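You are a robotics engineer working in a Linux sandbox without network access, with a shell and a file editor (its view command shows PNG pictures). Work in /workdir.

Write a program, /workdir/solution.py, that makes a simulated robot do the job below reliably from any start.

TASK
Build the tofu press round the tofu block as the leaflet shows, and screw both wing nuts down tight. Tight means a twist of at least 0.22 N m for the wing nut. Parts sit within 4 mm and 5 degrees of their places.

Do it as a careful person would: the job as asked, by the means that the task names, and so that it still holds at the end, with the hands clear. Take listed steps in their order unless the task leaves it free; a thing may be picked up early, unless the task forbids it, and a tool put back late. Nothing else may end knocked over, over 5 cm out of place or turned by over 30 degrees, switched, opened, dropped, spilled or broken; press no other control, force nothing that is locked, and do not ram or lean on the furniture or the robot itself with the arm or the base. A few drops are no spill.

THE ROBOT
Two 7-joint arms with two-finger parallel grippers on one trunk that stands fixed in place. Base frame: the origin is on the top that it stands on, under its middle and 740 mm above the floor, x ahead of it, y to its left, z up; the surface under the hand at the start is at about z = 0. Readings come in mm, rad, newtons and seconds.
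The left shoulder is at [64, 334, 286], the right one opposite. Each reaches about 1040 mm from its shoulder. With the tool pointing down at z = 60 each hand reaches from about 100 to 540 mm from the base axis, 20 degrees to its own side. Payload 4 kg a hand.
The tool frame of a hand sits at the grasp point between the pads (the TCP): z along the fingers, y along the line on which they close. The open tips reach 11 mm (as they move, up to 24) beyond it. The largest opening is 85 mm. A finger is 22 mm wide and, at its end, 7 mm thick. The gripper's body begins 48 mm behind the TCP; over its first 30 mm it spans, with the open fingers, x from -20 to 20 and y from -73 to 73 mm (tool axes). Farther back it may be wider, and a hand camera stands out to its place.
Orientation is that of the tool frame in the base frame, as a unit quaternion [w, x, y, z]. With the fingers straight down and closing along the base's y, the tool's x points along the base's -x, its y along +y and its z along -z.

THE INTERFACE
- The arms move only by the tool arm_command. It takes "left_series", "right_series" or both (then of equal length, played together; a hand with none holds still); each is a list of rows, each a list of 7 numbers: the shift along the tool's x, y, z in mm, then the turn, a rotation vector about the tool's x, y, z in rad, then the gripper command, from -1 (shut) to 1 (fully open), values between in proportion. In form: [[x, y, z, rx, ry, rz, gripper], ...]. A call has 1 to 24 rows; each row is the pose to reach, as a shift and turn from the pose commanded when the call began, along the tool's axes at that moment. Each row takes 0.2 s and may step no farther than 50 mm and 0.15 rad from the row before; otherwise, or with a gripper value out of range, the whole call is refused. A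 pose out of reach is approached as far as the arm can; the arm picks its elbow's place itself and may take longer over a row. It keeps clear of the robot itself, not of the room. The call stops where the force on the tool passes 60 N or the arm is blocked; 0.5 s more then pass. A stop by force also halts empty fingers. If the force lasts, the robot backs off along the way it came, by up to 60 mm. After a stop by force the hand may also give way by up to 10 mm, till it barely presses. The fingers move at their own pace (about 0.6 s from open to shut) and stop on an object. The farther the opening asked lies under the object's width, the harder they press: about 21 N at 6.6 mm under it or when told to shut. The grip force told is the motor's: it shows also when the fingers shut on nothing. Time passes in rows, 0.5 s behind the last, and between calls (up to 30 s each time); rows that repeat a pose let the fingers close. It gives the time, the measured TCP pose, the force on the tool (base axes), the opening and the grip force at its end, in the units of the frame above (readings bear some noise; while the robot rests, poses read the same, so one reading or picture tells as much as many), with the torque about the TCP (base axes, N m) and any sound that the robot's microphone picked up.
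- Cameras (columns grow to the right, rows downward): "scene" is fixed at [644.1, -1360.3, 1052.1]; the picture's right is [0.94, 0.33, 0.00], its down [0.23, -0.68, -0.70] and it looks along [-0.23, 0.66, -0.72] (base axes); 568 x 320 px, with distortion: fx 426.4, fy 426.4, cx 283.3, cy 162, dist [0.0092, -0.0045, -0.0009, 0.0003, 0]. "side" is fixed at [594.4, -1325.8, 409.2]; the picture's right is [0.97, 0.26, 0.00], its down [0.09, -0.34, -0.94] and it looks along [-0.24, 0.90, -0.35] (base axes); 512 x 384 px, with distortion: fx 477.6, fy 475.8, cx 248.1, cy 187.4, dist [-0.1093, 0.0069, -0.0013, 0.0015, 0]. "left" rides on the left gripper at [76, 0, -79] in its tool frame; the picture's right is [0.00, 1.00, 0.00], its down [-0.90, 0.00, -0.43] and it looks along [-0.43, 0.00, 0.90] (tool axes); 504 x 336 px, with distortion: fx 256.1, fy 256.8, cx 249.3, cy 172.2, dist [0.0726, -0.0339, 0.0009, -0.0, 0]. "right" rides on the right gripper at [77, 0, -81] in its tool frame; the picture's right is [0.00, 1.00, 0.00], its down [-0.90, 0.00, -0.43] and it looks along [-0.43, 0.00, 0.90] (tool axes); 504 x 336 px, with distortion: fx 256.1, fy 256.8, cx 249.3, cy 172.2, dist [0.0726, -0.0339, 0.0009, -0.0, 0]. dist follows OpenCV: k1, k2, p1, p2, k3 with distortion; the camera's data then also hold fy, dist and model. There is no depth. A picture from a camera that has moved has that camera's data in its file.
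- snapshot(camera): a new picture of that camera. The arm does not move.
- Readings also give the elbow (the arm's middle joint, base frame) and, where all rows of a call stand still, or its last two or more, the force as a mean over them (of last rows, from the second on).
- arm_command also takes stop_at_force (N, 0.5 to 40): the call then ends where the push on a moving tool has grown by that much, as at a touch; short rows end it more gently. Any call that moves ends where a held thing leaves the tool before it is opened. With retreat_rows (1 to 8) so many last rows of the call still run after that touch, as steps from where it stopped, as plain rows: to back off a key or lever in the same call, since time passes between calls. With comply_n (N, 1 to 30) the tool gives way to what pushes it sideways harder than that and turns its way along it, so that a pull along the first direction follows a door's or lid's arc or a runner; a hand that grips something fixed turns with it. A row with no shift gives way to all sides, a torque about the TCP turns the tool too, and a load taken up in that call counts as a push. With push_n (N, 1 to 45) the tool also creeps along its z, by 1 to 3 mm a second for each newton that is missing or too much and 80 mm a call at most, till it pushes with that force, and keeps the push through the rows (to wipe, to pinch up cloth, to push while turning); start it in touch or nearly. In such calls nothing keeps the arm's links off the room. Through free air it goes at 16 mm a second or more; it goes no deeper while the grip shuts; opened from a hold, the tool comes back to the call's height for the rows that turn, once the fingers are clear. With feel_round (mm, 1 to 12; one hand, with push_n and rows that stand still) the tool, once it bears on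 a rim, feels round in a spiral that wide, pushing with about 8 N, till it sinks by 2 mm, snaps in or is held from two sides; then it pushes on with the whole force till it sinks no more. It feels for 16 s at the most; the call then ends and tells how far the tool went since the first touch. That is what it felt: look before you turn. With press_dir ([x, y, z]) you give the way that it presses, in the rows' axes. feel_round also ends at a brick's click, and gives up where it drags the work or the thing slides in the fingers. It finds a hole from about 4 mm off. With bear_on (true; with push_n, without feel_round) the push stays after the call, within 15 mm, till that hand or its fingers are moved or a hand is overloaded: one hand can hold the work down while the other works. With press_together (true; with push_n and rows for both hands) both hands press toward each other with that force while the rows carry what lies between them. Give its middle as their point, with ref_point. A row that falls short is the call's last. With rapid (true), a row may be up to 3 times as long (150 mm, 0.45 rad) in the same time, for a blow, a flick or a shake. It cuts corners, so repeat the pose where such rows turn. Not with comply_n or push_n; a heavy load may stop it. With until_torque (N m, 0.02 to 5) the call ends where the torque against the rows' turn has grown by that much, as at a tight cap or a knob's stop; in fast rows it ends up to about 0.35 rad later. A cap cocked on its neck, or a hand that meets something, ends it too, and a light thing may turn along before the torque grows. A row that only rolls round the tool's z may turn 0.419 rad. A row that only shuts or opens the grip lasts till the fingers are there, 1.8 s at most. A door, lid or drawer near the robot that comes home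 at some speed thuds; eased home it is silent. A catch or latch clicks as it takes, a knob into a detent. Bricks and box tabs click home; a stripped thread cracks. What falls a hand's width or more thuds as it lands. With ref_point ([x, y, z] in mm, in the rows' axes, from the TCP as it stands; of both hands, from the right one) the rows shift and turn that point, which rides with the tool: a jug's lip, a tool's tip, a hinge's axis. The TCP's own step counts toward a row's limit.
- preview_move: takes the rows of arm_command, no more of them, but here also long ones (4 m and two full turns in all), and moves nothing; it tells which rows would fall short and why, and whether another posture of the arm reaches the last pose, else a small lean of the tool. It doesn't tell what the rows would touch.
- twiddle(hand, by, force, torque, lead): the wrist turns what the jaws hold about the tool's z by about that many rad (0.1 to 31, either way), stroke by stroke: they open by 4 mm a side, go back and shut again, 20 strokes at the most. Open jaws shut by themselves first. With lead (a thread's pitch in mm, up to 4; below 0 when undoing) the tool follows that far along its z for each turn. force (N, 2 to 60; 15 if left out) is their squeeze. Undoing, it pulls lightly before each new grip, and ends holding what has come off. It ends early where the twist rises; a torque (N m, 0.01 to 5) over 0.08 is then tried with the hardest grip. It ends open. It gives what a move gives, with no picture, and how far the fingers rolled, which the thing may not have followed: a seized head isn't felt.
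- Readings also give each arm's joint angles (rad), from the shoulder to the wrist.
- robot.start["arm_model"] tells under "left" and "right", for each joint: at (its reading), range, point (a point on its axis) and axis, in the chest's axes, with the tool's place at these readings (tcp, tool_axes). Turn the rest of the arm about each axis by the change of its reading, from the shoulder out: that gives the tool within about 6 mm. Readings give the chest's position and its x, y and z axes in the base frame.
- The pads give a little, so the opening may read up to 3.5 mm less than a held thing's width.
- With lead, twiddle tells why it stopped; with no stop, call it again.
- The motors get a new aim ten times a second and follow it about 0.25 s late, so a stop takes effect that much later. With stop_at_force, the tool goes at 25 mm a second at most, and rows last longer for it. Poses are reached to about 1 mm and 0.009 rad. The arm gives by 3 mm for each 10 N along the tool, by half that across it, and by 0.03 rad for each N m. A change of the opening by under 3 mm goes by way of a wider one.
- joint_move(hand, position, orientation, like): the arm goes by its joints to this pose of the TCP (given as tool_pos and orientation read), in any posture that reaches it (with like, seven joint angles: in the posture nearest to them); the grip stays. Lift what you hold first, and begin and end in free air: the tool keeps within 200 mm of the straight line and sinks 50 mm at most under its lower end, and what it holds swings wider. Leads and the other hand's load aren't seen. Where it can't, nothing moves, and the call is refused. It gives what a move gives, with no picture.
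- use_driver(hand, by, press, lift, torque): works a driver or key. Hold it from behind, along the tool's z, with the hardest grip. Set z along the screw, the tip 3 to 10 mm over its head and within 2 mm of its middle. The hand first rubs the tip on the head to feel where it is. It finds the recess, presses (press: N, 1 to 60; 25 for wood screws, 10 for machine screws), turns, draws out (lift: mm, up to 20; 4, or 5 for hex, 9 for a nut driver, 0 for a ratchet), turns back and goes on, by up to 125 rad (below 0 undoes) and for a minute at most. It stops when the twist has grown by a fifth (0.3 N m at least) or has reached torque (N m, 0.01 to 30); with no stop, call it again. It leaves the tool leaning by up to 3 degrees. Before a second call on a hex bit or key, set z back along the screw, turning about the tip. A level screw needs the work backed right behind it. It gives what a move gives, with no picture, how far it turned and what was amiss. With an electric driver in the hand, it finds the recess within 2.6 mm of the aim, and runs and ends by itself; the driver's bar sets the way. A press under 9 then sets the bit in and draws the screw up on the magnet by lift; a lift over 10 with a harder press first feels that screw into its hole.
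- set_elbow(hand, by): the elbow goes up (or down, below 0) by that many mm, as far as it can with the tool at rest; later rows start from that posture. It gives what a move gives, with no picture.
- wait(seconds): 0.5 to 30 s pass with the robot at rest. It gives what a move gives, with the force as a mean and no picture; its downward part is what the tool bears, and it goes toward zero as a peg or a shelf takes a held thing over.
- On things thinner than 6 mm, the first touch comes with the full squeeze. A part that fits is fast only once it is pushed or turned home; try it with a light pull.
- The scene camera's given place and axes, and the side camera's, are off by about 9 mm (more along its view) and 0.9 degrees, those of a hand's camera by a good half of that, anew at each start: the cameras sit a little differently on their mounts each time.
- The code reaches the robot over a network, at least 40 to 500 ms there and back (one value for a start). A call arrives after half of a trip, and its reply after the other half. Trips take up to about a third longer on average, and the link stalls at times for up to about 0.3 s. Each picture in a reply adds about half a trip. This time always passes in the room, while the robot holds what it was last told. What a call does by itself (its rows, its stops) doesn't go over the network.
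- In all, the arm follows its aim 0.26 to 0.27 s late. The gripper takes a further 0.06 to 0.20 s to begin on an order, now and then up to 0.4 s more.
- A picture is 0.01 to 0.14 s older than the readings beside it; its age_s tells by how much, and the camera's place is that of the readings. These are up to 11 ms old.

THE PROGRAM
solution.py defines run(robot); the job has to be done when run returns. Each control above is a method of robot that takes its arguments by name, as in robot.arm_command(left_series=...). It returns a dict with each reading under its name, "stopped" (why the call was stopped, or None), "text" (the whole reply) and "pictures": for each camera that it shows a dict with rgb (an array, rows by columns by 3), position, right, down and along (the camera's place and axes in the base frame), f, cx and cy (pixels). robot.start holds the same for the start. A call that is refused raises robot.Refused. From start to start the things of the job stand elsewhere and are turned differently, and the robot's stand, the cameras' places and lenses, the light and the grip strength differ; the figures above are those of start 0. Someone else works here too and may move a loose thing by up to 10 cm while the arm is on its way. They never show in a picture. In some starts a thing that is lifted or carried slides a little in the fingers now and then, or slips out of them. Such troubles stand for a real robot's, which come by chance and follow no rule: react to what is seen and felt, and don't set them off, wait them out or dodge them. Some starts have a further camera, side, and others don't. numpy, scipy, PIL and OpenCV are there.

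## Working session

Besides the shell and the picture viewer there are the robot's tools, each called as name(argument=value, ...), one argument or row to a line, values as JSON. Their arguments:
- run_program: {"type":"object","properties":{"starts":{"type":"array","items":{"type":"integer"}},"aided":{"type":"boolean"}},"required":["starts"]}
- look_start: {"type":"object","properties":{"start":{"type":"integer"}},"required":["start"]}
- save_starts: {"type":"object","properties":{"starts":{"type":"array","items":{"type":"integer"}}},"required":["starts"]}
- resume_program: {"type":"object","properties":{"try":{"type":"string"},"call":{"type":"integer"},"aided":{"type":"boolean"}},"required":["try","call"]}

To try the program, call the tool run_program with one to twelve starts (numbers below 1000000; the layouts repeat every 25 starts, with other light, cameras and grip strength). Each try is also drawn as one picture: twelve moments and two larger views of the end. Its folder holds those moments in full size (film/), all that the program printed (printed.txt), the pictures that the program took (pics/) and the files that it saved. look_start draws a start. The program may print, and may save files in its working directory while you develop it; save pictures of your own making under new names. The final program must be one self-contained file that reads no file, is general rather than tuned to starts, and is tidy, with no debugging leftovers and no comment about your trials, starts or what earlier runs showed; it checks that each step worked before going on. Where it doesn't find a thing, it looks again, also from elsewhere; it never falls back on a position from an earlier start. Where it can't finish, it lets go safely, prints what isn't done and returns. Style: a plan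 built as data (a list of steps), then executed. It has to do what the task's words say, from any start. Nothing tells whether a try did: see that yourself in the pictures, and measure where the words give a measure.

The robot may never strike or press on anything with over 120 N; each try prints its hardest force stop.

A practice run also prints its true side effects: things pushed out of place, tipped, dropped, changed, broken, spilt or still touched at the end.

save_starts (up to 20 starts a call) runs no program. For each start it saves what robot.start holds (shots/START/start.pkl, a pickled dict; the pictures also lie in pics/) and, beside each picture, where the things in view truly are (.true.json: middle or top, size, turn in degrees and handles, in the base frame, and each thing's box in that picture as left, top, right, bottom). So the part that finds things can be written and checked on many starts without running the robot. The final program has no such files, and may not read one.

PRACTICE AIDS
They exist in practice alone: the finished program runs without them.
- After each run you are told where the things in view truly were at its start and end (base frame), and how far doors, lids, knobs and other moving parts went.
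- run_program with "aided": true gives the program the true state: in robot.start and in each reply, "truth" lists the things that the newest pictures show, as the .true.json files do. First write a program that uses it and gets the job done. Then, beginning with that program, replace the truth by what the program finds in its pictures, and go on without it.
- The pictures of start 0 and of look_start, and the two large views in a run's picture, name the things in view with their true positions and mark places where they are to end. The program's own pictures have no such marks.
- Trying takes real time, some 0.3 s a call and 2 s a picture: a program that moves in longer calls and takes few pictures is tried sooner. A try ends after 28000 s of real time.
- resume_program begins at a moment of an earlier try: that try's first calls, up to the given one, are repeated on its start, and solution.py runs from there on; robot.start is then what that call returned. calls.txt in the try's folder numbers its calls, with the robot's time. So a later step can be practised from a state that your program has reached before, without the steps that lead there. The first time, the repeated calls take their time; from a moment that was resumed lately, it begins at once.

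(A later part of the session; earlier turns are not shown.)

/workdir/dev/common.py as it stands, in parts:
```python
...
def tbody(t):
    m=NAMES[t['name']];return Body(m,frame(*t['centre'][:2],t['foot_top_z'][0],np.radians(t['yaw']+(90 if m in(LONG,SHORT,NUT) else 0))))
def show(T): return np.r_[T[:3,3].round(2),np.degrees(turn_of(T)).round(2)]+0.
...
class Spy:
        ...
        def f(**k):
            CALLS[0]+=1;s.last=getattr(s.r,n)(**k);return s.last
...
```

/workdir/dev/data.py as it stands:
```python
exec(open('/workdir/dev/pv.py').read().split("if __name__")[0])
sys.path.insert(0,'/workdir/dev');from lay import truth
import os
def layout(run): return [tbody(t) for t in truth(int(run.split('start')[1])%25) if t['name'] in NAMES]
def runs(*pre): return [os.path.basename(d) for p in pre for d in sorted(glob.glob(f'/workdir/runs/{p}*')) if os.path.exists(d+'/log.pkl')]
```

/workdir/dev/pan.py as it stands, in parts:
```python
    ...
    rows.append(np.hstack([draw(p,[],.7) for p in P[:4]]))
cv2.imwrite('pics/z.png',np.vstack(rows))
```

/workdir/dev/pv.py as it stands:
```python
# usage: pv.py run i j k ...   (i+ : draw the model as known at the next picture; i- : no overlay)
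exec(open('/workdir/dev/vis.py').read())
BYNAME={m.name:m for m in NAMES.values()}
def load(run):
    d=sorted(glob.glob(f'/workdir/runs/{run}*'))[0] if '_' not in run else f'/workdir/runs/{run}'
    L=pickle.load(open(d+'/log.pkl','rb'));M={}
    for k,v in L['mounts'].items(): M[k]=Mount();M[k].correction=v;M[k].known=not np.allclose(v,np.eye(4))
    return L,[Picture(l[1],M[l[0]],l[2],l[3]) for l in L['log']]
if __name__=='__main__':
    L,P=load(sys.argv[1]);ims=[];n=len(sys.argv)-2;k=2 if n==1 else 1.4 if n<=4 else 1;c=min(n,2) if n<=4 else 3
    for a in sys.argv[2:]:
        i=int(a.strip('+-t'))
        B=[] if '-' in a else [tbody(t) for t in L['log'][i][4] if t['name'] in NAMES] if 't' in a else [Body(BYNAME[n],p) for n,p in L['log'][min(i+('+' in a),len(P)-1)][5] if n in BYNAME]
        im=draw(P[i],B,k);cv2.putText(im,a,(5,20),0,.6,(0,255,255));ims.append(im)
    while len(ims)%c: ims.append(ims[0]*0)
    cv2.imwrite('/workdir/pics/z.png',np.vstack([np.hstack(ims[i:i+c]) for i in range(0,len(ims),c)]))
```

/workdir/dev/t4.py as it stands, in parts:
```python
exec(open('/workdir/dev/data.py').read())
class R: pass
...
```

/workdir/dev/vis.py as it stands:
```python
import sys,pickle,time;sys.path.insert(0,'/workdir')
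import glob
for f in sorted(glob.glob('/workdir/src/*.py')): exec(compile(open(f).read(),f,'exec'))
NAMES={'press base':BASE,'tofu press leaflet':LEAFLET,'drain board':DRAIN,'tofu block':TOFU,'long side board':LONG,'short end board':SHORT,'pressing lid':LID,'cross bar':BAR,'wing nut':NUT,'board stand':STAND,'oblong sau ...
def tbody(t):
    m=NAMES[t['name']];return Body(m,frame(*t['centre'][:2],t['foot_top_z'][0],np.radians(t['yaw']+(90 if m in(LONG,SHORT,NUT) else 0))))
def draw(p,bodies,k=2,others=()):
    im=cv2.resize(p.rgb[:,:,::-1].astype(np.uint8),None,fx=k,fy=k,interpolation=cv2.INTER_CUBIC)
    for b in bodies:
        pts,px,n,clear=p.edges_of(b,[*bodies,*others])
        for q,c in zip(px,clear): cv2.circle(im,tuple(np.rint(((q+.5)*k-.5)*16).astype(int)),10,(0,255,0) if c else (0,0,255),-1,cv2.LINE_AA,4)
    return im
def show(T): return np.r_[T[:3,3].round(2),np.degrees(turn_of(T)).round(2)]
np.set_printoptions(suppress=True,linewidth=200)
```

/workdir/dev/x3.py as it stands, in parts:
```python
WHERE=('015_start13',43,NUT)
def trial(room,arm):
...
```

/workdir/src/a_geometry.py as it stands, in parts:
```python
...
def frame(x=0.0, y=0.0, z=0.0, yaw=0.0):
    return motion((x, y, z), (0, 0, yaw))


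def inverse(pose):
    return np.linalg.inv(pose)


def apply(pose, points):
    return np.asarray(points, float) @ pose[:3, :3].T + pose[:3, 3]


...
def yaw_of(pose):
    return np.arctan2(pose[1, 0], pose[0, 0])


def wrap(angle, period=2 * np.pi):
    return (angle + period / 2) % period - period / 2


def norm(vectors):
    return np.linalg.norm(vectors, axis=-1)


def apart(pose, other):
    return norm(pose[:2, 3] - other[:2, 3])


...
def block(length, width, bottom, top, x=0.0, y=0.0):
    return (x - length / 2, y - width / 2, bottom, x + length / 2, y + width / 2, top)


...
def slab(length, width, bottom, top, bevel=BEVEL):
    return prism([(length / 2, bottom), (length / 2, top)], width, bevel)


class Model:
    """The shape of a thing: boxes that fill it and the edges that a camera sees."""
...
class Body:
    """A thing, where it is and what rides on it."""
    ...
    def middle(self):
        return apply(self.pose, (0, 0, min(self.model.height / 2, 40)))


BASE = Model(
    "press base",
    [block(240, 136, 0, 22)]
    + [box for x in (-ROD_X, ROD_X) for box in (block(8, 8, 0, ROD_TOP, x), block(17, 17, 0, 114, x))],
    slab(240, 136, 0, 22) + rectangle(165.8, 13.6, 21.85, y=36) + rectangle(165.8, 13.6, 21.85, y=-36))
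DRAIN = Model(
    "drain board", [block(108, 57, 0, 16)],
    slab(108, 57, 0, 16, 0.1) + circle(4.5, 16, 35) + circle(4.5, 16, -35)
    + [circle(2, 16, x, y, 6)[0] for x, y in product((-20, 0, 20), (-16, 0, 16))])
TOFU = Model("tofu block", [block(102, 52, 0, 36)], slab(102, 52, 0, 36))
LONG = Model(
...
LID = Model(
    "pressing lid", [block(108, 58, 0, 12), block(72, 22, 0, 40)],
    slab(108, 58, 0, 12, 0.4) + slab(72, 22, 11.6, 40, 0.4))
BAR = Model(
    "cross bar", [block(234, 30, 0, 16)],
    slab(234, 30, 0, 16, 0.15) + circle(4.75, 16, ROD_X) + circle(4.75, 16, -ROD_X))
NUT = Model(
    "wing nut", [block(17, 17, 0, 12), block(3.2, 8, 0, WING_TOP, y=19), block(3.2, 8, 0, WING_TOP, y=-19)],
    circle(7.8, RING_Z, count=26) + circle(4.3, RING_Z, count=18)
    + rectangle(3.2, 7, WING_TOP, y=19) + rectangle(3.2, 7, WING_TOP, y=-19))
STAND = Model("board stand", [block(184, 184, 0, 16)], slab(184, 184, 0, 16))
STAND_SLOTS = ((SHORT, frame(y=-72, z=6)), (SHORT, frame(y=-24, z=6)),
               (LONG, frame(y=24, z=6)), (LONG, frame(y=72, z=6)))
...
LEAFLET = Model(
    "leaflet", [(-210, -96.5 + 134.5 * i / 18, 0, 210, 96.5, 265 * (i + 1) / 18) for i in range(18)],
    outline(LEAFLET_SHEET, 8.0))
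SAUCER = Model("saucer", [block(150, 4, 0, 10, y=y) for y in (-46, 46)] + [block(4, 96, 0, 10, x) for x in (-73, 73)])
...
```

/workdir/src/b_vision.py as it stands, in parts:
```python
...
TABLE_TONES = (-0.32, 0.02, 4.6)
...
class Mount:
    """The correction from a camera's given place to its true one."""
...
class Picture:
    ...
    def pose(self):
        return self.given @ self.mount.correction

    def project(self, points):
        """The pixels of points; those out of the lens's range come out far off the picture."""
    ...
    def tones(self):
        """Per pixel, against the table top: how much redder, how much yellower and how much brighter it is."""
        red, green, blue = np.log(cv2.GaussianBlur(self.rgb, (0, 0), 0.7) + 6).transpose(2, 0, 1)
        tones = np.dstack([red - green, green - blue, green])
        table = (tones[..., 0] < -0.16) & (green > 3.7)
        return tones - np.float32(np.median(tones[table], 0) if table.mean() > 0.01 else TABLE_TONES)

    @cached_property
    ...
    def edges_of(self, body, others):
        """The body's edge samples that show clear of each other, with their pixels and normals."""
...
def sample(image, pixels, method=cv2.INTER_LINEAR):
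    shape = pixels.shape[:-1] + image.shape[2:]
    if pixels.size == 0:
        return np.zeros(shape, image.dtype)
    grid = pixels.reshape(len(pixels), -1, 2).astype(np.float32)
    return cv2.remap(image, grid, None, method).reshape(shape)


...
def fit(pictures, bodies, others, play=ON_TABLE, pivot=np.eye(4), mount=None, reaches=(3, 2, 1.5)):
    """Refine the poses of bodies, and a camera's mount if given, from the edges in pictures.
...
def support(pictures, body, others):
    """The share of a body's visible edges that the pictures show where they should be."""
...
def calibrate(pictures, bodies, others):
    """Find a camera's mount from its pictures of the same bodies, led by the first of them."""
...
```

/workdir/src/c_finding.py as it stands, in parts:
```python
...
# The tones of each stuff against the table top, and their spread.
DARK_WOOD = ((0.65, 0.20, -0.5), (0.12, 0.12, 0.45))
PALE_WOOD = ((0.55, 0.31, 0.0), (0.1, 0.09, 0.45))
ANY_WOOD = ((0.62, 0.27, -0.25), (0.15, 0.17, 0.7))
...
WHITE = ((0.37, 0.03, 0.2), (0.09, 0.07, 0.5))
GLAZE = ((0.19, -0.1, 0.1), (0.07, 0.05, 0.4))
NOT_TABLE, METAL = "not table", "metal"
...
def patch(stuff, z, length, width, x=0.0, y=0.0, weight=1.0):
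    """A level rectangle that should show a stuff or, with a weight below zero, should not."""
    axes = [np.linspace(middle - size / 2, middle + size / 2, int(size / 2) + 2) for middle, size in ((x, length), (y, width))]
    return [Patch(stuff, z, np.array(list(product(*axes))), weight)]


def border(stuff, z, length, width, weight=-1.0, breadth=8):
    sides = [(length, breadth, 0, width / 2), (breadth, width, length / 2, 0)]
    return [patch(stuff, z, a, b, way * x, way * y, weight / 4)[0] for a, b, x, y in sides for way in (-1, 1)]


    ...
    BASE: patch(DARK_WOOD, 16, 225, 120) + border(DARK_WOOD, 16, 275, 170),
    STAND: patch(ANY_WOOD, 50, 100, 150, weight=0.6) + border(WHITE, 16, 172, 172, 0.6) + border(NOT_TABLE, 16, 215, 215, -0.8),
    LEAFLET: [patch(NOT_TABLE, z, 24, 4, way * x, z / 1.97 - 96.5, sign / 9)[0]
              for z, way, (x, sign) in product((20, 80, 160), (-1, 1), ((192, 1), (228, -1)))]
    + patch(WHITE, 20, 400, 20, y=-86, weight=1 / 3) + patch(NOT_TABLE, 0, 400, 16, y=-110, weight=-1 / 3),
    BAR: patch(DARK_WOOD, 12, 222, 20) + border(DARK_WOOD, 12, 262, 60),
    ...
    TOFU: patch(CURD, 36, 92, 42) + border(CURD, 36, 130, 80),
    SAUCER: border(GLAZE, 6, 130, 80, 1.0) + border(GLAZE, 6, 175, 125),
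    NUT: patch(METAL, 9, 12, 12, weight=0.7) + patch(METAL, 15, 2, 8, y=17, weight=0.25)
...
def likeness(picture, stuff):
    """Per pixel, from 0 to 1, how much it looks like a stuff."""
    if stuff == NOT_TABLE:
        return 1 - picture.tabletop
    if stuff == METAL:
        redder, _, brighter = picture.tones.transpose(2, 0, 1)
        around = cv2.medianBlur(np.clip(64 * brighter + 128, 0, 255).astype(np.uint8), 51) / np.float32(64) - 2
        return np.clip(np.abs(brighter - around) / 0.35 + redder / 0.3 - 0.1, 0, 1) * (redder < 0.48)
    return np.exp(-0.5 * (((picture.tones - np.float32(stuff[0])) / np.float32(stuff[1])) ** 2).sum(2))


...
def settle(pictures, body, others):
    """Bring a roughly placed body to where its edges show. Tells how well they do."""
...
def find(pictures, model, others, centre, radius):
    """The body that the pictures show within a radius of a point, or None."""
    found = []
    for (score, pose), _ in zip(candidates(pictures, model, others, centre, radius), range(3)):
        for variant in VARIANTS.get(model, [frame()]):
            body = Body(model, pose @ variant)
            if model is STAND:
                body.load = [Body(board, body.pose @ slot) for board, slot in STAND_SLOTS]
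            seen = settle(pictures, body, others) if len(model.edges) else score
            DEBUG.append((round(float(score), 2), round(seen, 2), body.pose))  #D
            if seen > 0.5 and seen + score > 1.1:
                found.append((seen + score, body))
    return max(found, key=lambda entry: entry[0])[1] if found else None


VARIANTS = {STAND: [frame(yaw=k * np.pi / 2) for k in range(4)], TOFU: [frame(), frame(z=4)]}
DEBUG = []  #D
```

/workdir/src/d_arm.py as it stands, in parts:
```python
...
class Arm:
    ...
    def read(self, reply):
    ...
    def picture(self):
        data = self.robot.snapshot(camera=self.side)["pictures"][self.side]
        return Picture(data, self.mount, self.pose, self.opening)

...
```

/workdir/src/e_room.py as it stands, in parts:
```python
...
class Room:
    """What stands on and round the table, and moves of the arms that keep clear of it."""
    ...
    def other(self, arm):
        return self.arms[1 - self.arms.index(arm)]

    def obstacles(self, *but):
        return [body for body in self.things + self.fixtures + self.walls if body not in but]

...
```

```bash
cd /workdir; grep -v 'top\|True' runs/021_*/notes.txt | cut -c10-170 | head -30
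```

```text
start1/notes.txt:23 p7 mount right [ 1.16 -0.9   9.97  0.2  -0.42  0.11] [ 403.65 -233.54    0.      0.      0.    -44.93]
start10/notes.txt:23 p7 mount right [-0.48  4.62  0.09 -0.45 -0.17 -0.11] [ 402.61 -233.84    0.      0.      0.    -44.95]
start15/notes.txt:23 p7 mount right [-1.17 -2.95 -3.95  0.09  0.6   0.23] [ 649.61  -19.82    0.      0.      0.   -180.  ]
start18/notes.txt:23 p7 mount right [ 1.74  1.79 -6.87  0.22  0.14  0.08] [ 403.24 -233.65    0.      0.      0.    -44.92]
start2/notes.txt:23 p7 mount right [ 7.4   3.36  5.6   0.24 -0.11  0.71] [ 370.36 -100.26    0.      0.      0.    -89.95]
start21/notes.txt:23 p7 mount right [ 0.2  -5.48 -2.94 -0.46 -0.21 -0.18] [ 367.38 -127.4     0.      0.      0.    -45.07]
start24/notes.txt:23 p7 mount right [ 3.   -1.31 -6.59 -0.39 -0.23 -0.1 ] [ 367.83 -127.13    0.      0.      0.    -45.04]
start4/notes.txt:23 p7 mount right [-1.65  4.62  2.3  -0.35  0.08 -0.11] [ 369.64 -100.19    0.      0.      0.    -89.94]
start6/notes.txt:23 p7 mount right [-0.27  2.94 -8.64 -0.55 -0.3  -0.12] [369.38   0.08   0.     0.     0.   -90.01]
start8/notes.txt:23 p7 mount right [ 2.53  3.75 -2.93  0.06 -0.03  0.41] [ 367.95 -127.87    0.      0.      0.    -45.03]
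```

```bash
cd /workdir && cat > dev/mont2.py <<'EOF'
exec(open('/workdir/dev/data.py').read())
ims=[]
for r in runs('021')+['015_start13','015_start100']:
    L,P=load(r);b=[x for x in layout(r) if x.model is BASE][0];p=P[5 if r>'020' else 6]
    im=draw(p,[],.66);cv2.putText(im,r[9:],(5,20),0,.6,(0,255,255));ims.append(im)
    t=np.log(p.rgb+6);tt=np.dstack([t[...,0]-t[...,1],t[...,1]-t[...,2],t[...,1]]);k=(tt[...,0]<-.16)&(tt[...,2]>3.7)
    p=P[4 if r>'020' else 5]
    print(r,np.median(tt[k],0).round(2),np.median(sample(p.tones,p.project(apply(b.pose,[(x,y,22) for x in(-70,0,70) for y in(-55,-15,15,55)]))),0).round(2))
cv2.imwrite('pics/z.png',np.vstack([np.hstack(ims[i:i+4]) for i in range(0,12,4)]))
EOF
python3 dev/mont2.py
```

```text
021_start1 [-0.28  0.04  4.77] [ 0.69  0.23 -0.43]
021_start10 [-0.22  0.1   4.61] [ 0.68  0.25 -0.37]
021_start15 [-0.36 -0.01  4.9 ] [ 0.62  0.17 -0.38]
021_start18 [-0.22  0.08  4.69] [ 0.68  0.23 -0.42]
021_start2 [-0.34  0.01  4.57] [ 0.68  0.23 -0.44]
021_start21 [-0.32 -0.02  4.67] [ 0.68  0.23 -0.5 ]
021_start24 [-0.32  0.    4.69] [ 0.66  0.22 -0.52]
021_start4 [-0.22  0.11  4.67] [ 0.69  0.23 -0.45]
021_start6 [-0.35  0.    4.63] [ 0.69  0.24 -0.5 ]
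021_start8 [-0.32 -0.01  4.69] [ 0.67  0.22 -0.47]
015_start13 [-0.27  0.05  5.09] [ 0.67  0.21 -0.54]
015_start100 [-0.29  0.06  4.86] [ 0.67  0.22 -0.44]
```

View /workdir/pics/z.png

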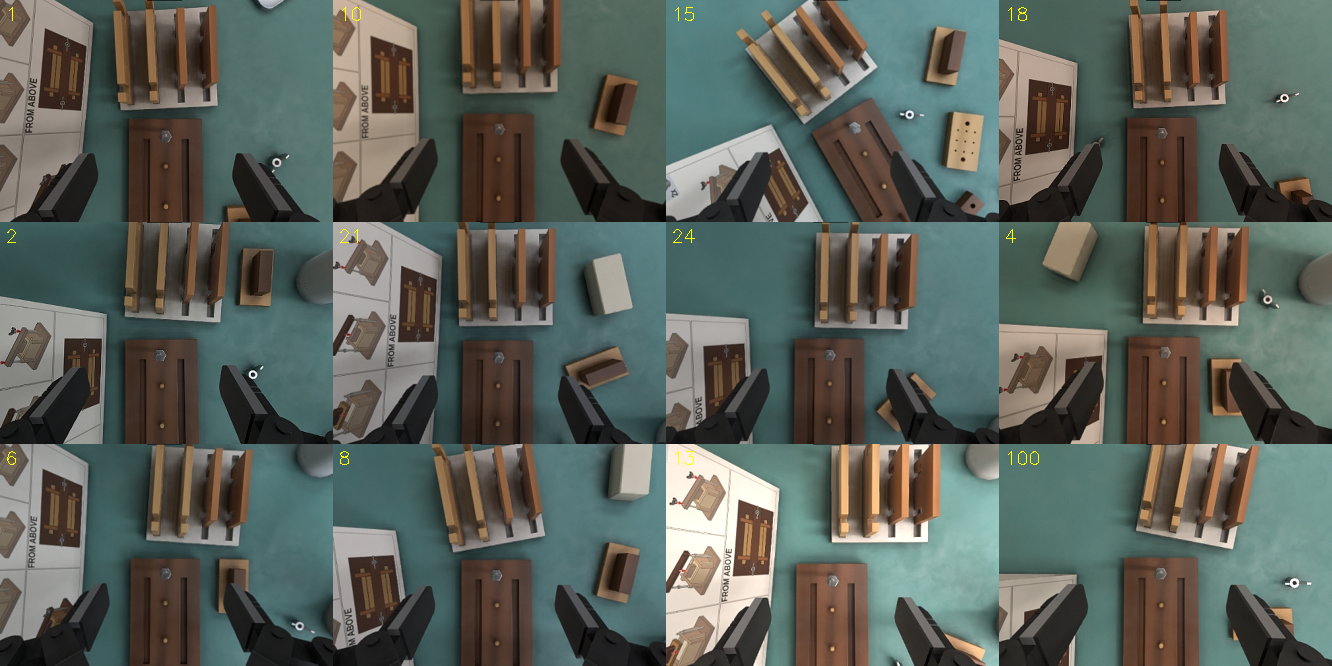

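```bash
cd /workdir && python3 - <<'EOF'
s=open('src/b_vision.py').read()
s=s.replace('''        table = (tones[..., 0] < -0.16) & (green > 3.7)
        return tones - np.float32(np.median(tones[table], 0) if table.mean() > 0.01 else TABLE_TONES)
''','''        lit = tones[green > np.median(green) - 0.6]
        table = lit[lit[:, 0] < min(np.percentile(lit[:, 0], 4) + 0.1, -0.05)]
        return tones - np.float32(np.median(table, 0) if len(table) > 1000 else TABLE_TONES)
''')
open('src/b_vision.py','w').write(s)
s=open('src/c_finding.py').read()
s=s.replace("DARK_WOOD = ((0.65, 0.20, -0.5), (0.12, 0.12, 0.45))","DARK_WOOD = ((0.66, 0.21, -0.45), (0.13, 0.13, 0.5))")
s=s.replace("return np.exp(-0.5 * (((picture.tones - np.float32(stuff[0])) / np.float32(stuff[1])) ** 2).sum(2))","return 1 / (1 + (norm((picture.tones - np.float32(stuff[0])) / np.float32(stuff[1])) / 1.5) ** 4)")
s=s.replace("round(seen, 2)","round(float(seen), 2)")
open('src/c_finding.py','w').write(s)
EOF
cat > dev/t4.py <<'EOF'
exec(open('/workdir/dev/data.py').read())
class R: pass
def err(pose,m,T):
    t=min((b for b in T if b.model is m),key=lambda b:apart(b.pose,pose),default=None)
    if t is None: return 999,0
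    e=inverse(t.pose)@pose;return round(norm(e[:3,3]),1),round(np.degrees(wrap(yaw_of(e),2*np.pi if m in(STAND,LEAFLET) else np.pi)))
def one(r):
    L,P=load(r);T=[tbody(t) for t in L['truth']];o=R();o.start=L['start'];room=Room(o);M=Mount()
    for p in P: p.mount=M
    mid=np.mean([a.pose[:2,3] for a in room.arms],0);out={};t0=time.time();n=4
    for i,m in enumerate((BASE,STAND,4,LEAFLET,8,BAR,LID,TOFU,DRAIN,SAUCER,NUT,NUT)):
        if m in(4,8):
            n=m;calibrate(P[:n],[b for b in room.things if b.model in(BASE,STAND)],room.obstacles());out[f'cal{m}']=f'{err(room.things[0].pose,BASE,T)[0]}';continue
        DEBUG.clear();b=find(P[:n],m,room.obstacles(),mid,650)
        if b: room.things+=[b,*b.load]
        D=sorted(DEBUG,key=lambda d:-d[0]-d[1]);ok=lambda p:err(p,m,T)[0]<20 and abs(err(p,m,T)[1])<15
        g=[d[:2] for d in D if ok(d[2])][:1];w=[d[:2] for d in D if not ok(d[2])][:1];f=lambda l:''.join(f'{100*a:.0f}+{100*b:.0f}' for a,b in l)
        out[f'{i}{m.name[-6:]}']=f"{err(b.pose,m,T)[0] if b else 'NONE'}({f(g)}|{f(w)})"
    out['t']=f'{r[9:]}:{time.time()-t0:.0f}s';return out
if __name__=='__main__':
    from multiprocessing import Pool;cv2.setNumThreads(1)
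    O=Pool(2).map(one,runs(*sys.argv[1:]))
    for k in O[0]: print(k,*[o[k] for o in O])
EOF
OMP_NUM_THREADS=1 python3 dev/t4.py 021
```

```text
0s base 3.0(85+99|) 8.8(84+98|) 6.8(85+99|) 4.5(85+100|) 8.1(68+100|) 3.7(79+98|) 1.0(78+95|) 8.0(78+87|) 3.0(86+99|) 5.0(83+95|)
1 stand 0.6(41+85|41+50) 8.8(40+80|40+55) 6.9(47+86|47+56) 3.6(38+85|38+58) 7.0(33+94|33+49) 2.8(49+89|49+44) 2.0(48+85|48+57) NONE(|) 3.6(38+89|38+45) 4.0(46+84|46+57)
cal4 0.6 1.3 0.6 0.7 2.0 0.9 0.3 0.2 1.3 2.7
3eaflet 5.6(44+92|35+98) 6.2(38+100|40+90) 3.1(57+84|41+86) 4.9(58+94|) NONE(36+70|47+56) 3.6(60+92|) 4.4(48+94|40+84) 1.7(73+70|) 1.0(59+89|) 3.6(59+91|42+82)
cal8 1.0 1.0 0.5 0.7 0.4 0.8 0.2 0.4 0.8 1.0
5ss bar 0.6(92+100|74+77) 0.7(91+99|72+78) 1.1(94+99|75+78) 0.6(92+97|73+78) 0.1(93+100|71+82) 0.8(93+98|73+78) 0.5(93+99|73+74) 0.3(94+99|75+77) 0.4(80+98|63+83) 0.9(94+99|74+77)
6ng lid 1.3(74+94|64+38) 1.1(71+83|64+39) 0.7(66+89|55+36) 0.3(57+87|55+64) 0.8(67+85|) 0.5(64+81|45+39) 0.0(81+88|65+38) 0.7(62+81|) 0.5(78+83|64+40) 0.8(74+85|)
7 block 1.1(87+66|) 4.7(88+75|) 4.3(94+81|) 6.4(85+67|) 4.1(96+78|) 1.8(98+66|) 5.2(90+71|) 0.3(93+68|) 4.5(88+68|) 1.6(96+76|)
8 board 0.9(86+99|) 0.9(86+95|) 0.6(86+90|) 0.6(82+100|) 0.2(53+100|48+69) 0.4(73+94|) 1.0(90+96|) 0.9(65+89|48+53) 0.7(90+88|) 1.1(72+79|)
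9saucer 1.2(68+68|) 4.7(64+64|) 3.9(75+75|) NONE(55+55|) 4.3(71+71|) 2.3(92+92|) 1.6(60+60|) 5.0(78+78|) 3.1(71+71|) 4.2(92+92|)
10ng nut 1.2(96+96|73+55) 1.0(92+93|67+58) 0.2(90+99|) 0.5(92+93|70+82) 0.3(88+91|79+32) 0.6(88+100|70+50) 0.3(92+95|66+36) 0.5(84+98|79+29) 1.0(83+99|69+47) 0.3(90+98|69+39)
11ng nut 1.7(79+99|73+55) 1.3(85+97|67+61) 1.3(90+94|) 0.3(87+93|70+82) 1.5(90+87|79+32) 0.5(86+91|70+50) 0.2(91+87|65+40) 0.7(79+98|77+45) 0.9(81+81|64+64) 0.7(86+96|69+39)
t 1:24s 10:23s 15:22s 18:23s 2:20s 21:22s 24:23s 4:15s 6:21s 8:21s
```

```bash
cd /workdir && cat > dev/t5.py <<'EOF'
exec(open('/workdir/dev/data.py').read())
ims=[];tf=[]
for r in runs('021'):
    L,P=load(r);T=[tbody(t) for t in L['truth']];b=[x for x in T if x.model is LEAFLET][0]
    X,Z=np.meshgrid(np.arange(-220,220,1.),np.arange(275,-10,-1.));G=apply(b.pose,np.dstack([X,Z/1.97-96.5,Z]))
    p=max(P[:8],key=lambda p:sample(p.unblocked,p.project(G),0).sum());ims.append(sample(p.rgb,p.project(G))[:,:,::-1])
    t=[x for x in T if x.model is TOFU][0];p0=t.pose
    V=sorted(P,key=lambda p:len(p.edges_of(t,T)[0])/norm(p.pose[:3,3]-t.pose[:3,3]))[-3:]
    fit(V,[t],T,(30,30,10,1e-6,1e-6,.5),reaches=(4,3,2,1.5));print(r,p0[2,3],show(inverse(p0)@t.pose),[round(support([p],t,T),2) for p in V])
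    c=V[-1].project(t.middle()).astype(int)*2;tf.append(draw(V[-1],[t],2)[max(0,c[1]-150):max(0,c[1]-150)+300,c[0]-220:c[0]+220])
cv2.imwrite('pics/z.png',np.vstack([np.hstack(ims[2:5]),np.hstack(tf[:3])]))
EOF
python3 dev/t5.py
```

```text
021_start1 0.0 [-0.28 -0.01 -1.71 -0.   -0.   -0.25] [np.float64(0.63), np.float64(0.79), np.float64(0.83)]
021_start10 4.0 [-1.19  0.3  -1.39  0.    0.   -0.2 ] [np.float64(0.81), np.float64(0.77), np.float64(1.0)]
021_start15 4.0 [ 0.06 -0.08 -2.37 -0.   -0.    0.08] [np.float64(0.71), np.float64(0.71), np.float64(1.0)]
021_start18 4.0 [ 1.1   0.56 -0.82 -0.    0.   -0.39] [np.float64(0.73), np.float64(0.67), np.float64(0.96)]
021_start2 4.0 [ 0.2   0.51 -1.46  0.   -0.   -0.43] [np.float64(0.73), np.float64(0.83), np.float64(0.91)]
021_start21 0.0 [-0.55 -0.92 -2.13  0.    0.    0.64] [np.float64(0.96), np.float64(0.58), np.float64(0.63)]
021_start24 4.0 [-0.85 -0.47 -2.16  0.   -0.   -0.33] [np.float64(0.68), np.float64(0.65), np.float64(0.99)]
021_start4 0.0 [-0.43 -0.42 -1.3  -0.   -0.    0.3 ] [np.float64(0.84), np.float64(0.63), np.float64(0.99)]
021_start6 4.0 [-1.02  0.29 -2.69 -0.   -0.    0.09] [np.float64(0.55), np.float64(0.56), np.float64(0.99)]
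021_start8 0.0 [ 0.59 -1.74 -1.74  0.    0.    0.15] [np.float64(0.86), np.float64(0.87), np.float64(0.62)][ WARN:0@3.573] global loadsave.cpp:1063 imwrite_ Unsupported depth image for selected encoder is fallbacked to CV_8U.
```

View /workdir/pics/z.png

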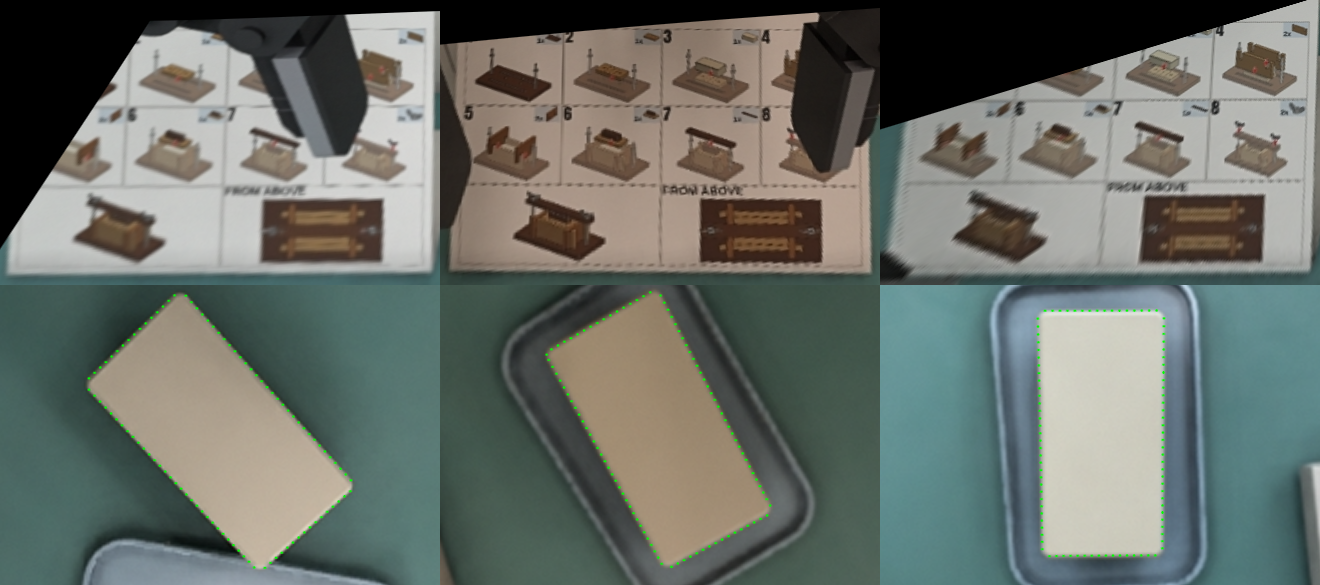

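```bash
cd /workdir && python3 - <<'EOF'
s=open('src/a_geometry.py').read()
s=s.replace('''TOFU = Model("tofu block", [block(102, 52, 0, 36)], slab(102, 52, 0, 36))''','''TOFU = Model("tofu block", [block(102, 52, 1.2, 34.4)], slab(102, 52, 1.2, 34.4))''')
open('src/a_geometry.py','w').write(s)
s=open('src/c_finding.py').read()
s=s.replace('''patch(ANY_WOOD, 50, 100, 150, weight=0.6) + border(WHITE, 16, 172, 172, 0.6) + border(NOT_TABLE, 16, 215, 215, -0.8),''','''patch(ANY_WOOD, 50, 100, 150, weight=0.5) + border(WHITE, 16, 174, 174, 0.3, 4)
    + border(NOT_TABLE, 16, 168, 168, 0.7) + border(NOT_TABLE, 16, 215, 215, -0.8),''')
s=s.replace('''    + patch(WHITE, 20, 400, 20, y=-86, weight=1 / 3) + patch(NOT_TABLE, 0, 400, 16, y=-110, weight=-1 / 3),''','''    + patch(WHITE, 45, 60, 20, -8, -74, 0.3) + patch(ANY_WOOD, 45, 105, 20, 102, -74, 0.4)
    + patch(NOT_TABLE, 0, 400, 16, y=-110, weight=-0.4),''').replace("sign / 9)","sign / 4)").replace("product((20, 80, 160)","product((45, 130)")
s=s.replace("SAUCER: border(GLAZE, 6, 130, 80, 1.0) + border(GLAZE, 6, 175, 125),","SAUCER: border(GLAZE, 6, 135, 82, 1.5) + border(GLAZE, 6, 175, 125, -0.7),").replace("GLAZE = ((0.19, -0.1, 0.1), (0.07, 0.05, 0.4))","GLAZE = ((0.19, -0.1, 0.0), (0.07, 0.055, 0.5))")
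open('src/c_finding.py','w').write(s)
EOF
OMP_NUM_THREADS=1 python3 dev/t4.py 021 | grep 'stand\|aflet\|block\|saucer\|cal'
```

```text
1 stand 0.6(73+85|73+50) 8.8(70+80|70+54) 6.9(76+86|76+56) 3.6(71+85|71+58) 7.0(65+94|65+49) 2.8(80+89|80+44) 2.0(79+85|79+57) 8.2(62+90|62+48) 3.6(69+89|69+45) 4.0(77+84|77+59)
cal4 0.6 1.3 0.6 0.7 2.0 0.9 0.3 0.3 1.3 2.7
3eaflet 5.6(85+92|) 13.3(63+99|73+36) 3.0(95+80|) 4.9(101+94|) 10.7(85+56|65+22) 3.6(108+92|76+26) 4.4(93+94|77+23) 1.6(131+71|) 1.0(108+88|77+47) 3.6(97+91|)
cal8 1.0 1.0 0.5 0.7 0.4 0.8 0.2 0.4 0.8 1.0
7 block 1.0(87+93|) 5.6(88+92|) 4.6(94+89|) 2.9(85+86|) 0.7(96+76|) 0.9(98+81|) 6.0(90+90|) 1.0(93+87|) 5.1(88+87|) 2.3(96+86|)
9saucer 1.2(72+72|) 2.7(73+73|) 6.9(83+83|) NONE(52+52|) 3.2(80+80|) 2.3(98+98|) 3.6(60+60|) 5.0(85+85|) 0.9(80+80|) 4.2(99+99|)
```

```bash
cd /workdir && python3 - <<'EOF'
s=open('src/c_finding.py').read()
a=s.index("        for variant in");b=s.index("            DEBUG.append")
s=s[:a]+'''        on_saucer = any(other.model is SAUCER and apart(other.pose, pose) < 45 for other in others)
        for quarter in range(4 if model is STAND else 1):
            body = Body(model, pose @ frame(z=4 * on_saucer, yaw=quarter * np.pi / 2))
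            if model is STAND:
                body.load = [Body(board, body.pose @ slot) for board, slot in STAND_SLOTS]
            seen = settle(pictures, body, others) if len(model.edges) else 0.75
'''+s[b:]
s=s.replace("VARIANTS = {STAND: [frame(yaw=k * np.pi / 2) for k in range(4)], TOFU: [frame(), frame(z=4)]}\n","")
open('src/c_finding.py','w').write(s)
EOF
grep -n 'second short' -A200 runs/015_start100/notes.txt | grep -v 'File\|\^\^' | awk '/peck/{n++; if(n%4!=1) next} {print}' | cut -c1-140 | head -50; cat dev/inhand.py; python3 dev/inhand.py 015_start100 | tail -12
```

```text
50:154 p28 second short board over the long ones
51-158 p29  grasp right 6.6 22
52-163 p30  near [-0.42  0.1  -0.08] 0.88
53-165 p30  shut 12.1 [ 1.1  0.4 -0.6]
54-170 p31  slip [-0.87  0.41 -3.81  0.04  1.95 -0.08] [0.69 0.94 0.94 0.58 0.94] 12.1
55-170 p31  base lost 0.7934782608695652
56-170 p31  base [0.29 0.02 0.07] 0.79
57-174 p31  peck [-0.69 -0.16 36.18 -0.09  0.15 -0.14] [ 0.3  0.  -1.2]  the force
61-189 p31  peck [-0.25 -0.75  2.78 -0.01 -0.24 -0.13] [ 0.7  0.6 -0.1] : the forc
64-199 p32  slip [-0.91  0.01  0.22 -0.04 -0.41  0.04] [0.93 0.92 0.92 0.69 0.92] 12.1
65-199 p32  base lost 0.7098765432098766
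66-199 p32  base [-0.43 -0.37  0.03] 0.71
68-208 p32  peck [-0.55  0.56  3.18 -0.11 -0.15 -0.02] [ 1.   0.7 -0.3] : the forc
72-223 p32  peck [-0.7   0.14 34.58 -0.11 -0.15 -0.02] [-0.6  0.3 -0.8]  the force
74-229 p33  slip [ 0.79  0.08 -2.93  0.03  0.5  -0.02] [0.87 0.93 0.75 0.71 0.93] 12.1
75-229 p33  base lost 0.7374517374517374
76-229 p33  base [-0.13 -0.08 -0.25] 0.74
78-240 p34  base [0.29 0.16 0.24] 0.83
79-240 p34  set [0.13 0.23 0.03] 0.86
80-240 p34 lid onto the tofu
81-244 p35  grasp right 3.2 22
82-249 p36  near [0.1  0.03 0.07] 0.78
83-251 p36  shut 71.8 [-0.2  0.2  0.4]
84-256 p37  slip [ 0.32 -0.06  0.14  0.59 -0.06 -0.02] [0.86 0.34 0.53 0.54 0.82] 71.8
85-256 p37  base lost 0.7182044887780549
86-256 p37  base [-0.36  0.3  -0.23] 0.72
88-266 p38  base [ 0.33 -0.51  0.23] 0.9
89-266 p38  set [ 0.26 -0.17 -0.15] 0.99
90-266 p38 cross bar over the rods
91-269 p39  grasp right 1.9 22
92-274 p40  near [-0.05 -0.24 -0.01] 1.0
93-276 p40  shut 30.1 [-0.2  0.8 -0.1]
94-280 p41  slip [ 2.   -0.03  0.25  0.   -0.01  0.05] [1.   0.99 1.   0.97 0.93] 30.1
95-280 p41  base [-0.47 -0.01 -0.25] 0.93
96-284 p41  peck [ 0.19  0.39 28.16  0.05  0.09 -0.06] [ 0.4  0.  -0.1]  the force
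100-296 p41  peck [-0.29 -1.24 28.06  0.05  0.09 -0.06] [0.2 0.5 0.2]  the force
103-305 p42  slip [ 1.43 -0.18  0.09 -0.01  0.16 -0.03] [0.98 0.82 0.83 0.96 0.94] 30.1
104-305 p42  base [0.38 0.16 0.04] 0.96
106-312 p42  peck [ 0.82  0.32 28.34  0.04  0.25 -0.12] [ 0.6 -0.9  0.7]  the force
110-324 p42  peck [-0.82  0.38 28.93  0.05 -0.02  0.03] [ 0.1  0.3 -1.2]  the force
112-330 p43  slip [-0.22 -0.11  0.09  0.    0.15 -0.08] [0.98 0.77 0.76 0.93 0.93] 30.1
113-330 p43  base [-0.46 -0.27  0.  ] 0.96
116-340 p43  peck [-0.74  0.04 28.62  0.17  0.19  0.04] [0.2 0.2 0.8]  the force
120-352 p43  peck [ 0.85 -0.67 28.81 -0.01 -0.01 -0.03] [0.6 0.2 0.5]  the force
121-355 p44  slip [ 0.09  0.11  0.16  0.   -0.06  0.02] [0.97 0.78 0.83 0.79 0.93] 30.1
122-355 p44  base [0.4  0.14 0.03] 0.95
126-368 p44  peck [-0.37  1.07 28.69  0.03  0.19  0.06] [-1.3  0.3  1.2]  the force
130-379 p44 Traceback (most recent call last):
132-    note(step.title);step.skill(room,step)
135-    raise Trouble("does not go in")
exec(open('/workdir/dev/pv.py').read().split("if __name__")[0])
for run in sys.argv[1:]:
    L,P=load(run);print(run)
    for i,l in enumerate(L['log']):
        for t in l[4]:
            if t['name'] in NAMES and NAMES[t['name']] in HOLDS and norm(np.array(t['centre'])-l[2][:3,3])<70 and any(abs(h.width-l[3])<3 for h in HOLDS[NAMES[t['name']]]):
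                print(i,t['name'],'centre in tool',apply(inverse(l[2]),t['centre']).round(1),'tilt',t['tilt'],t['foot_top_z'])
15 tofu block centre in tool [ 0.4  0.2 12.9] tilt 0 [62.0, 98.0]
19 long side board centre in tool [ 9.1 -0.2 46.1] tilt 0 [61.0, 136.0]
23 long side board centre in tool [ 8.7  0.1 46.9] tilt 0 [60.0, 135.0]
27 short end board centre in tool [ 5.7 -0.4 47.6] tilt 0 [106.0, 174.0]
31 short end board centre in tool [ 7.4  0.1 51.6] tilt 2 [100.0, 172.0]
32 short end board centre in tool [ 8.9 -0.3 54.9] tilt 0 [102.0, 171.0]
33 short end board centre in tool [ 8.5  0.5 54.2] tilt 0 [102.0, 170.0]
37 pressing lid centre in tool [ 3.3 -0.6 18. ] tilt 0 [115.0, 154.0]
41 cross bar centre in tool [ 2.3  0.4 21.6] tilt 0 [166.0, 183.0]
42 cross bar centre in tool [ 1.8 -0.4 21. ] tilt 0 [165.0, 182.0]
43 cross bar centre in tool [ 2.1 -0.2 22. ] tilt 0 [165.0, 182.0]
44 cross bar centre in tool [ 1.9  0.4 21.3] tilt 0 [164.0, 182.0]
```

```bash
cd /workdir && python3 dev/pv.py 015_start100 41- 43+ 32- 32+
```

```text
(no output)
```

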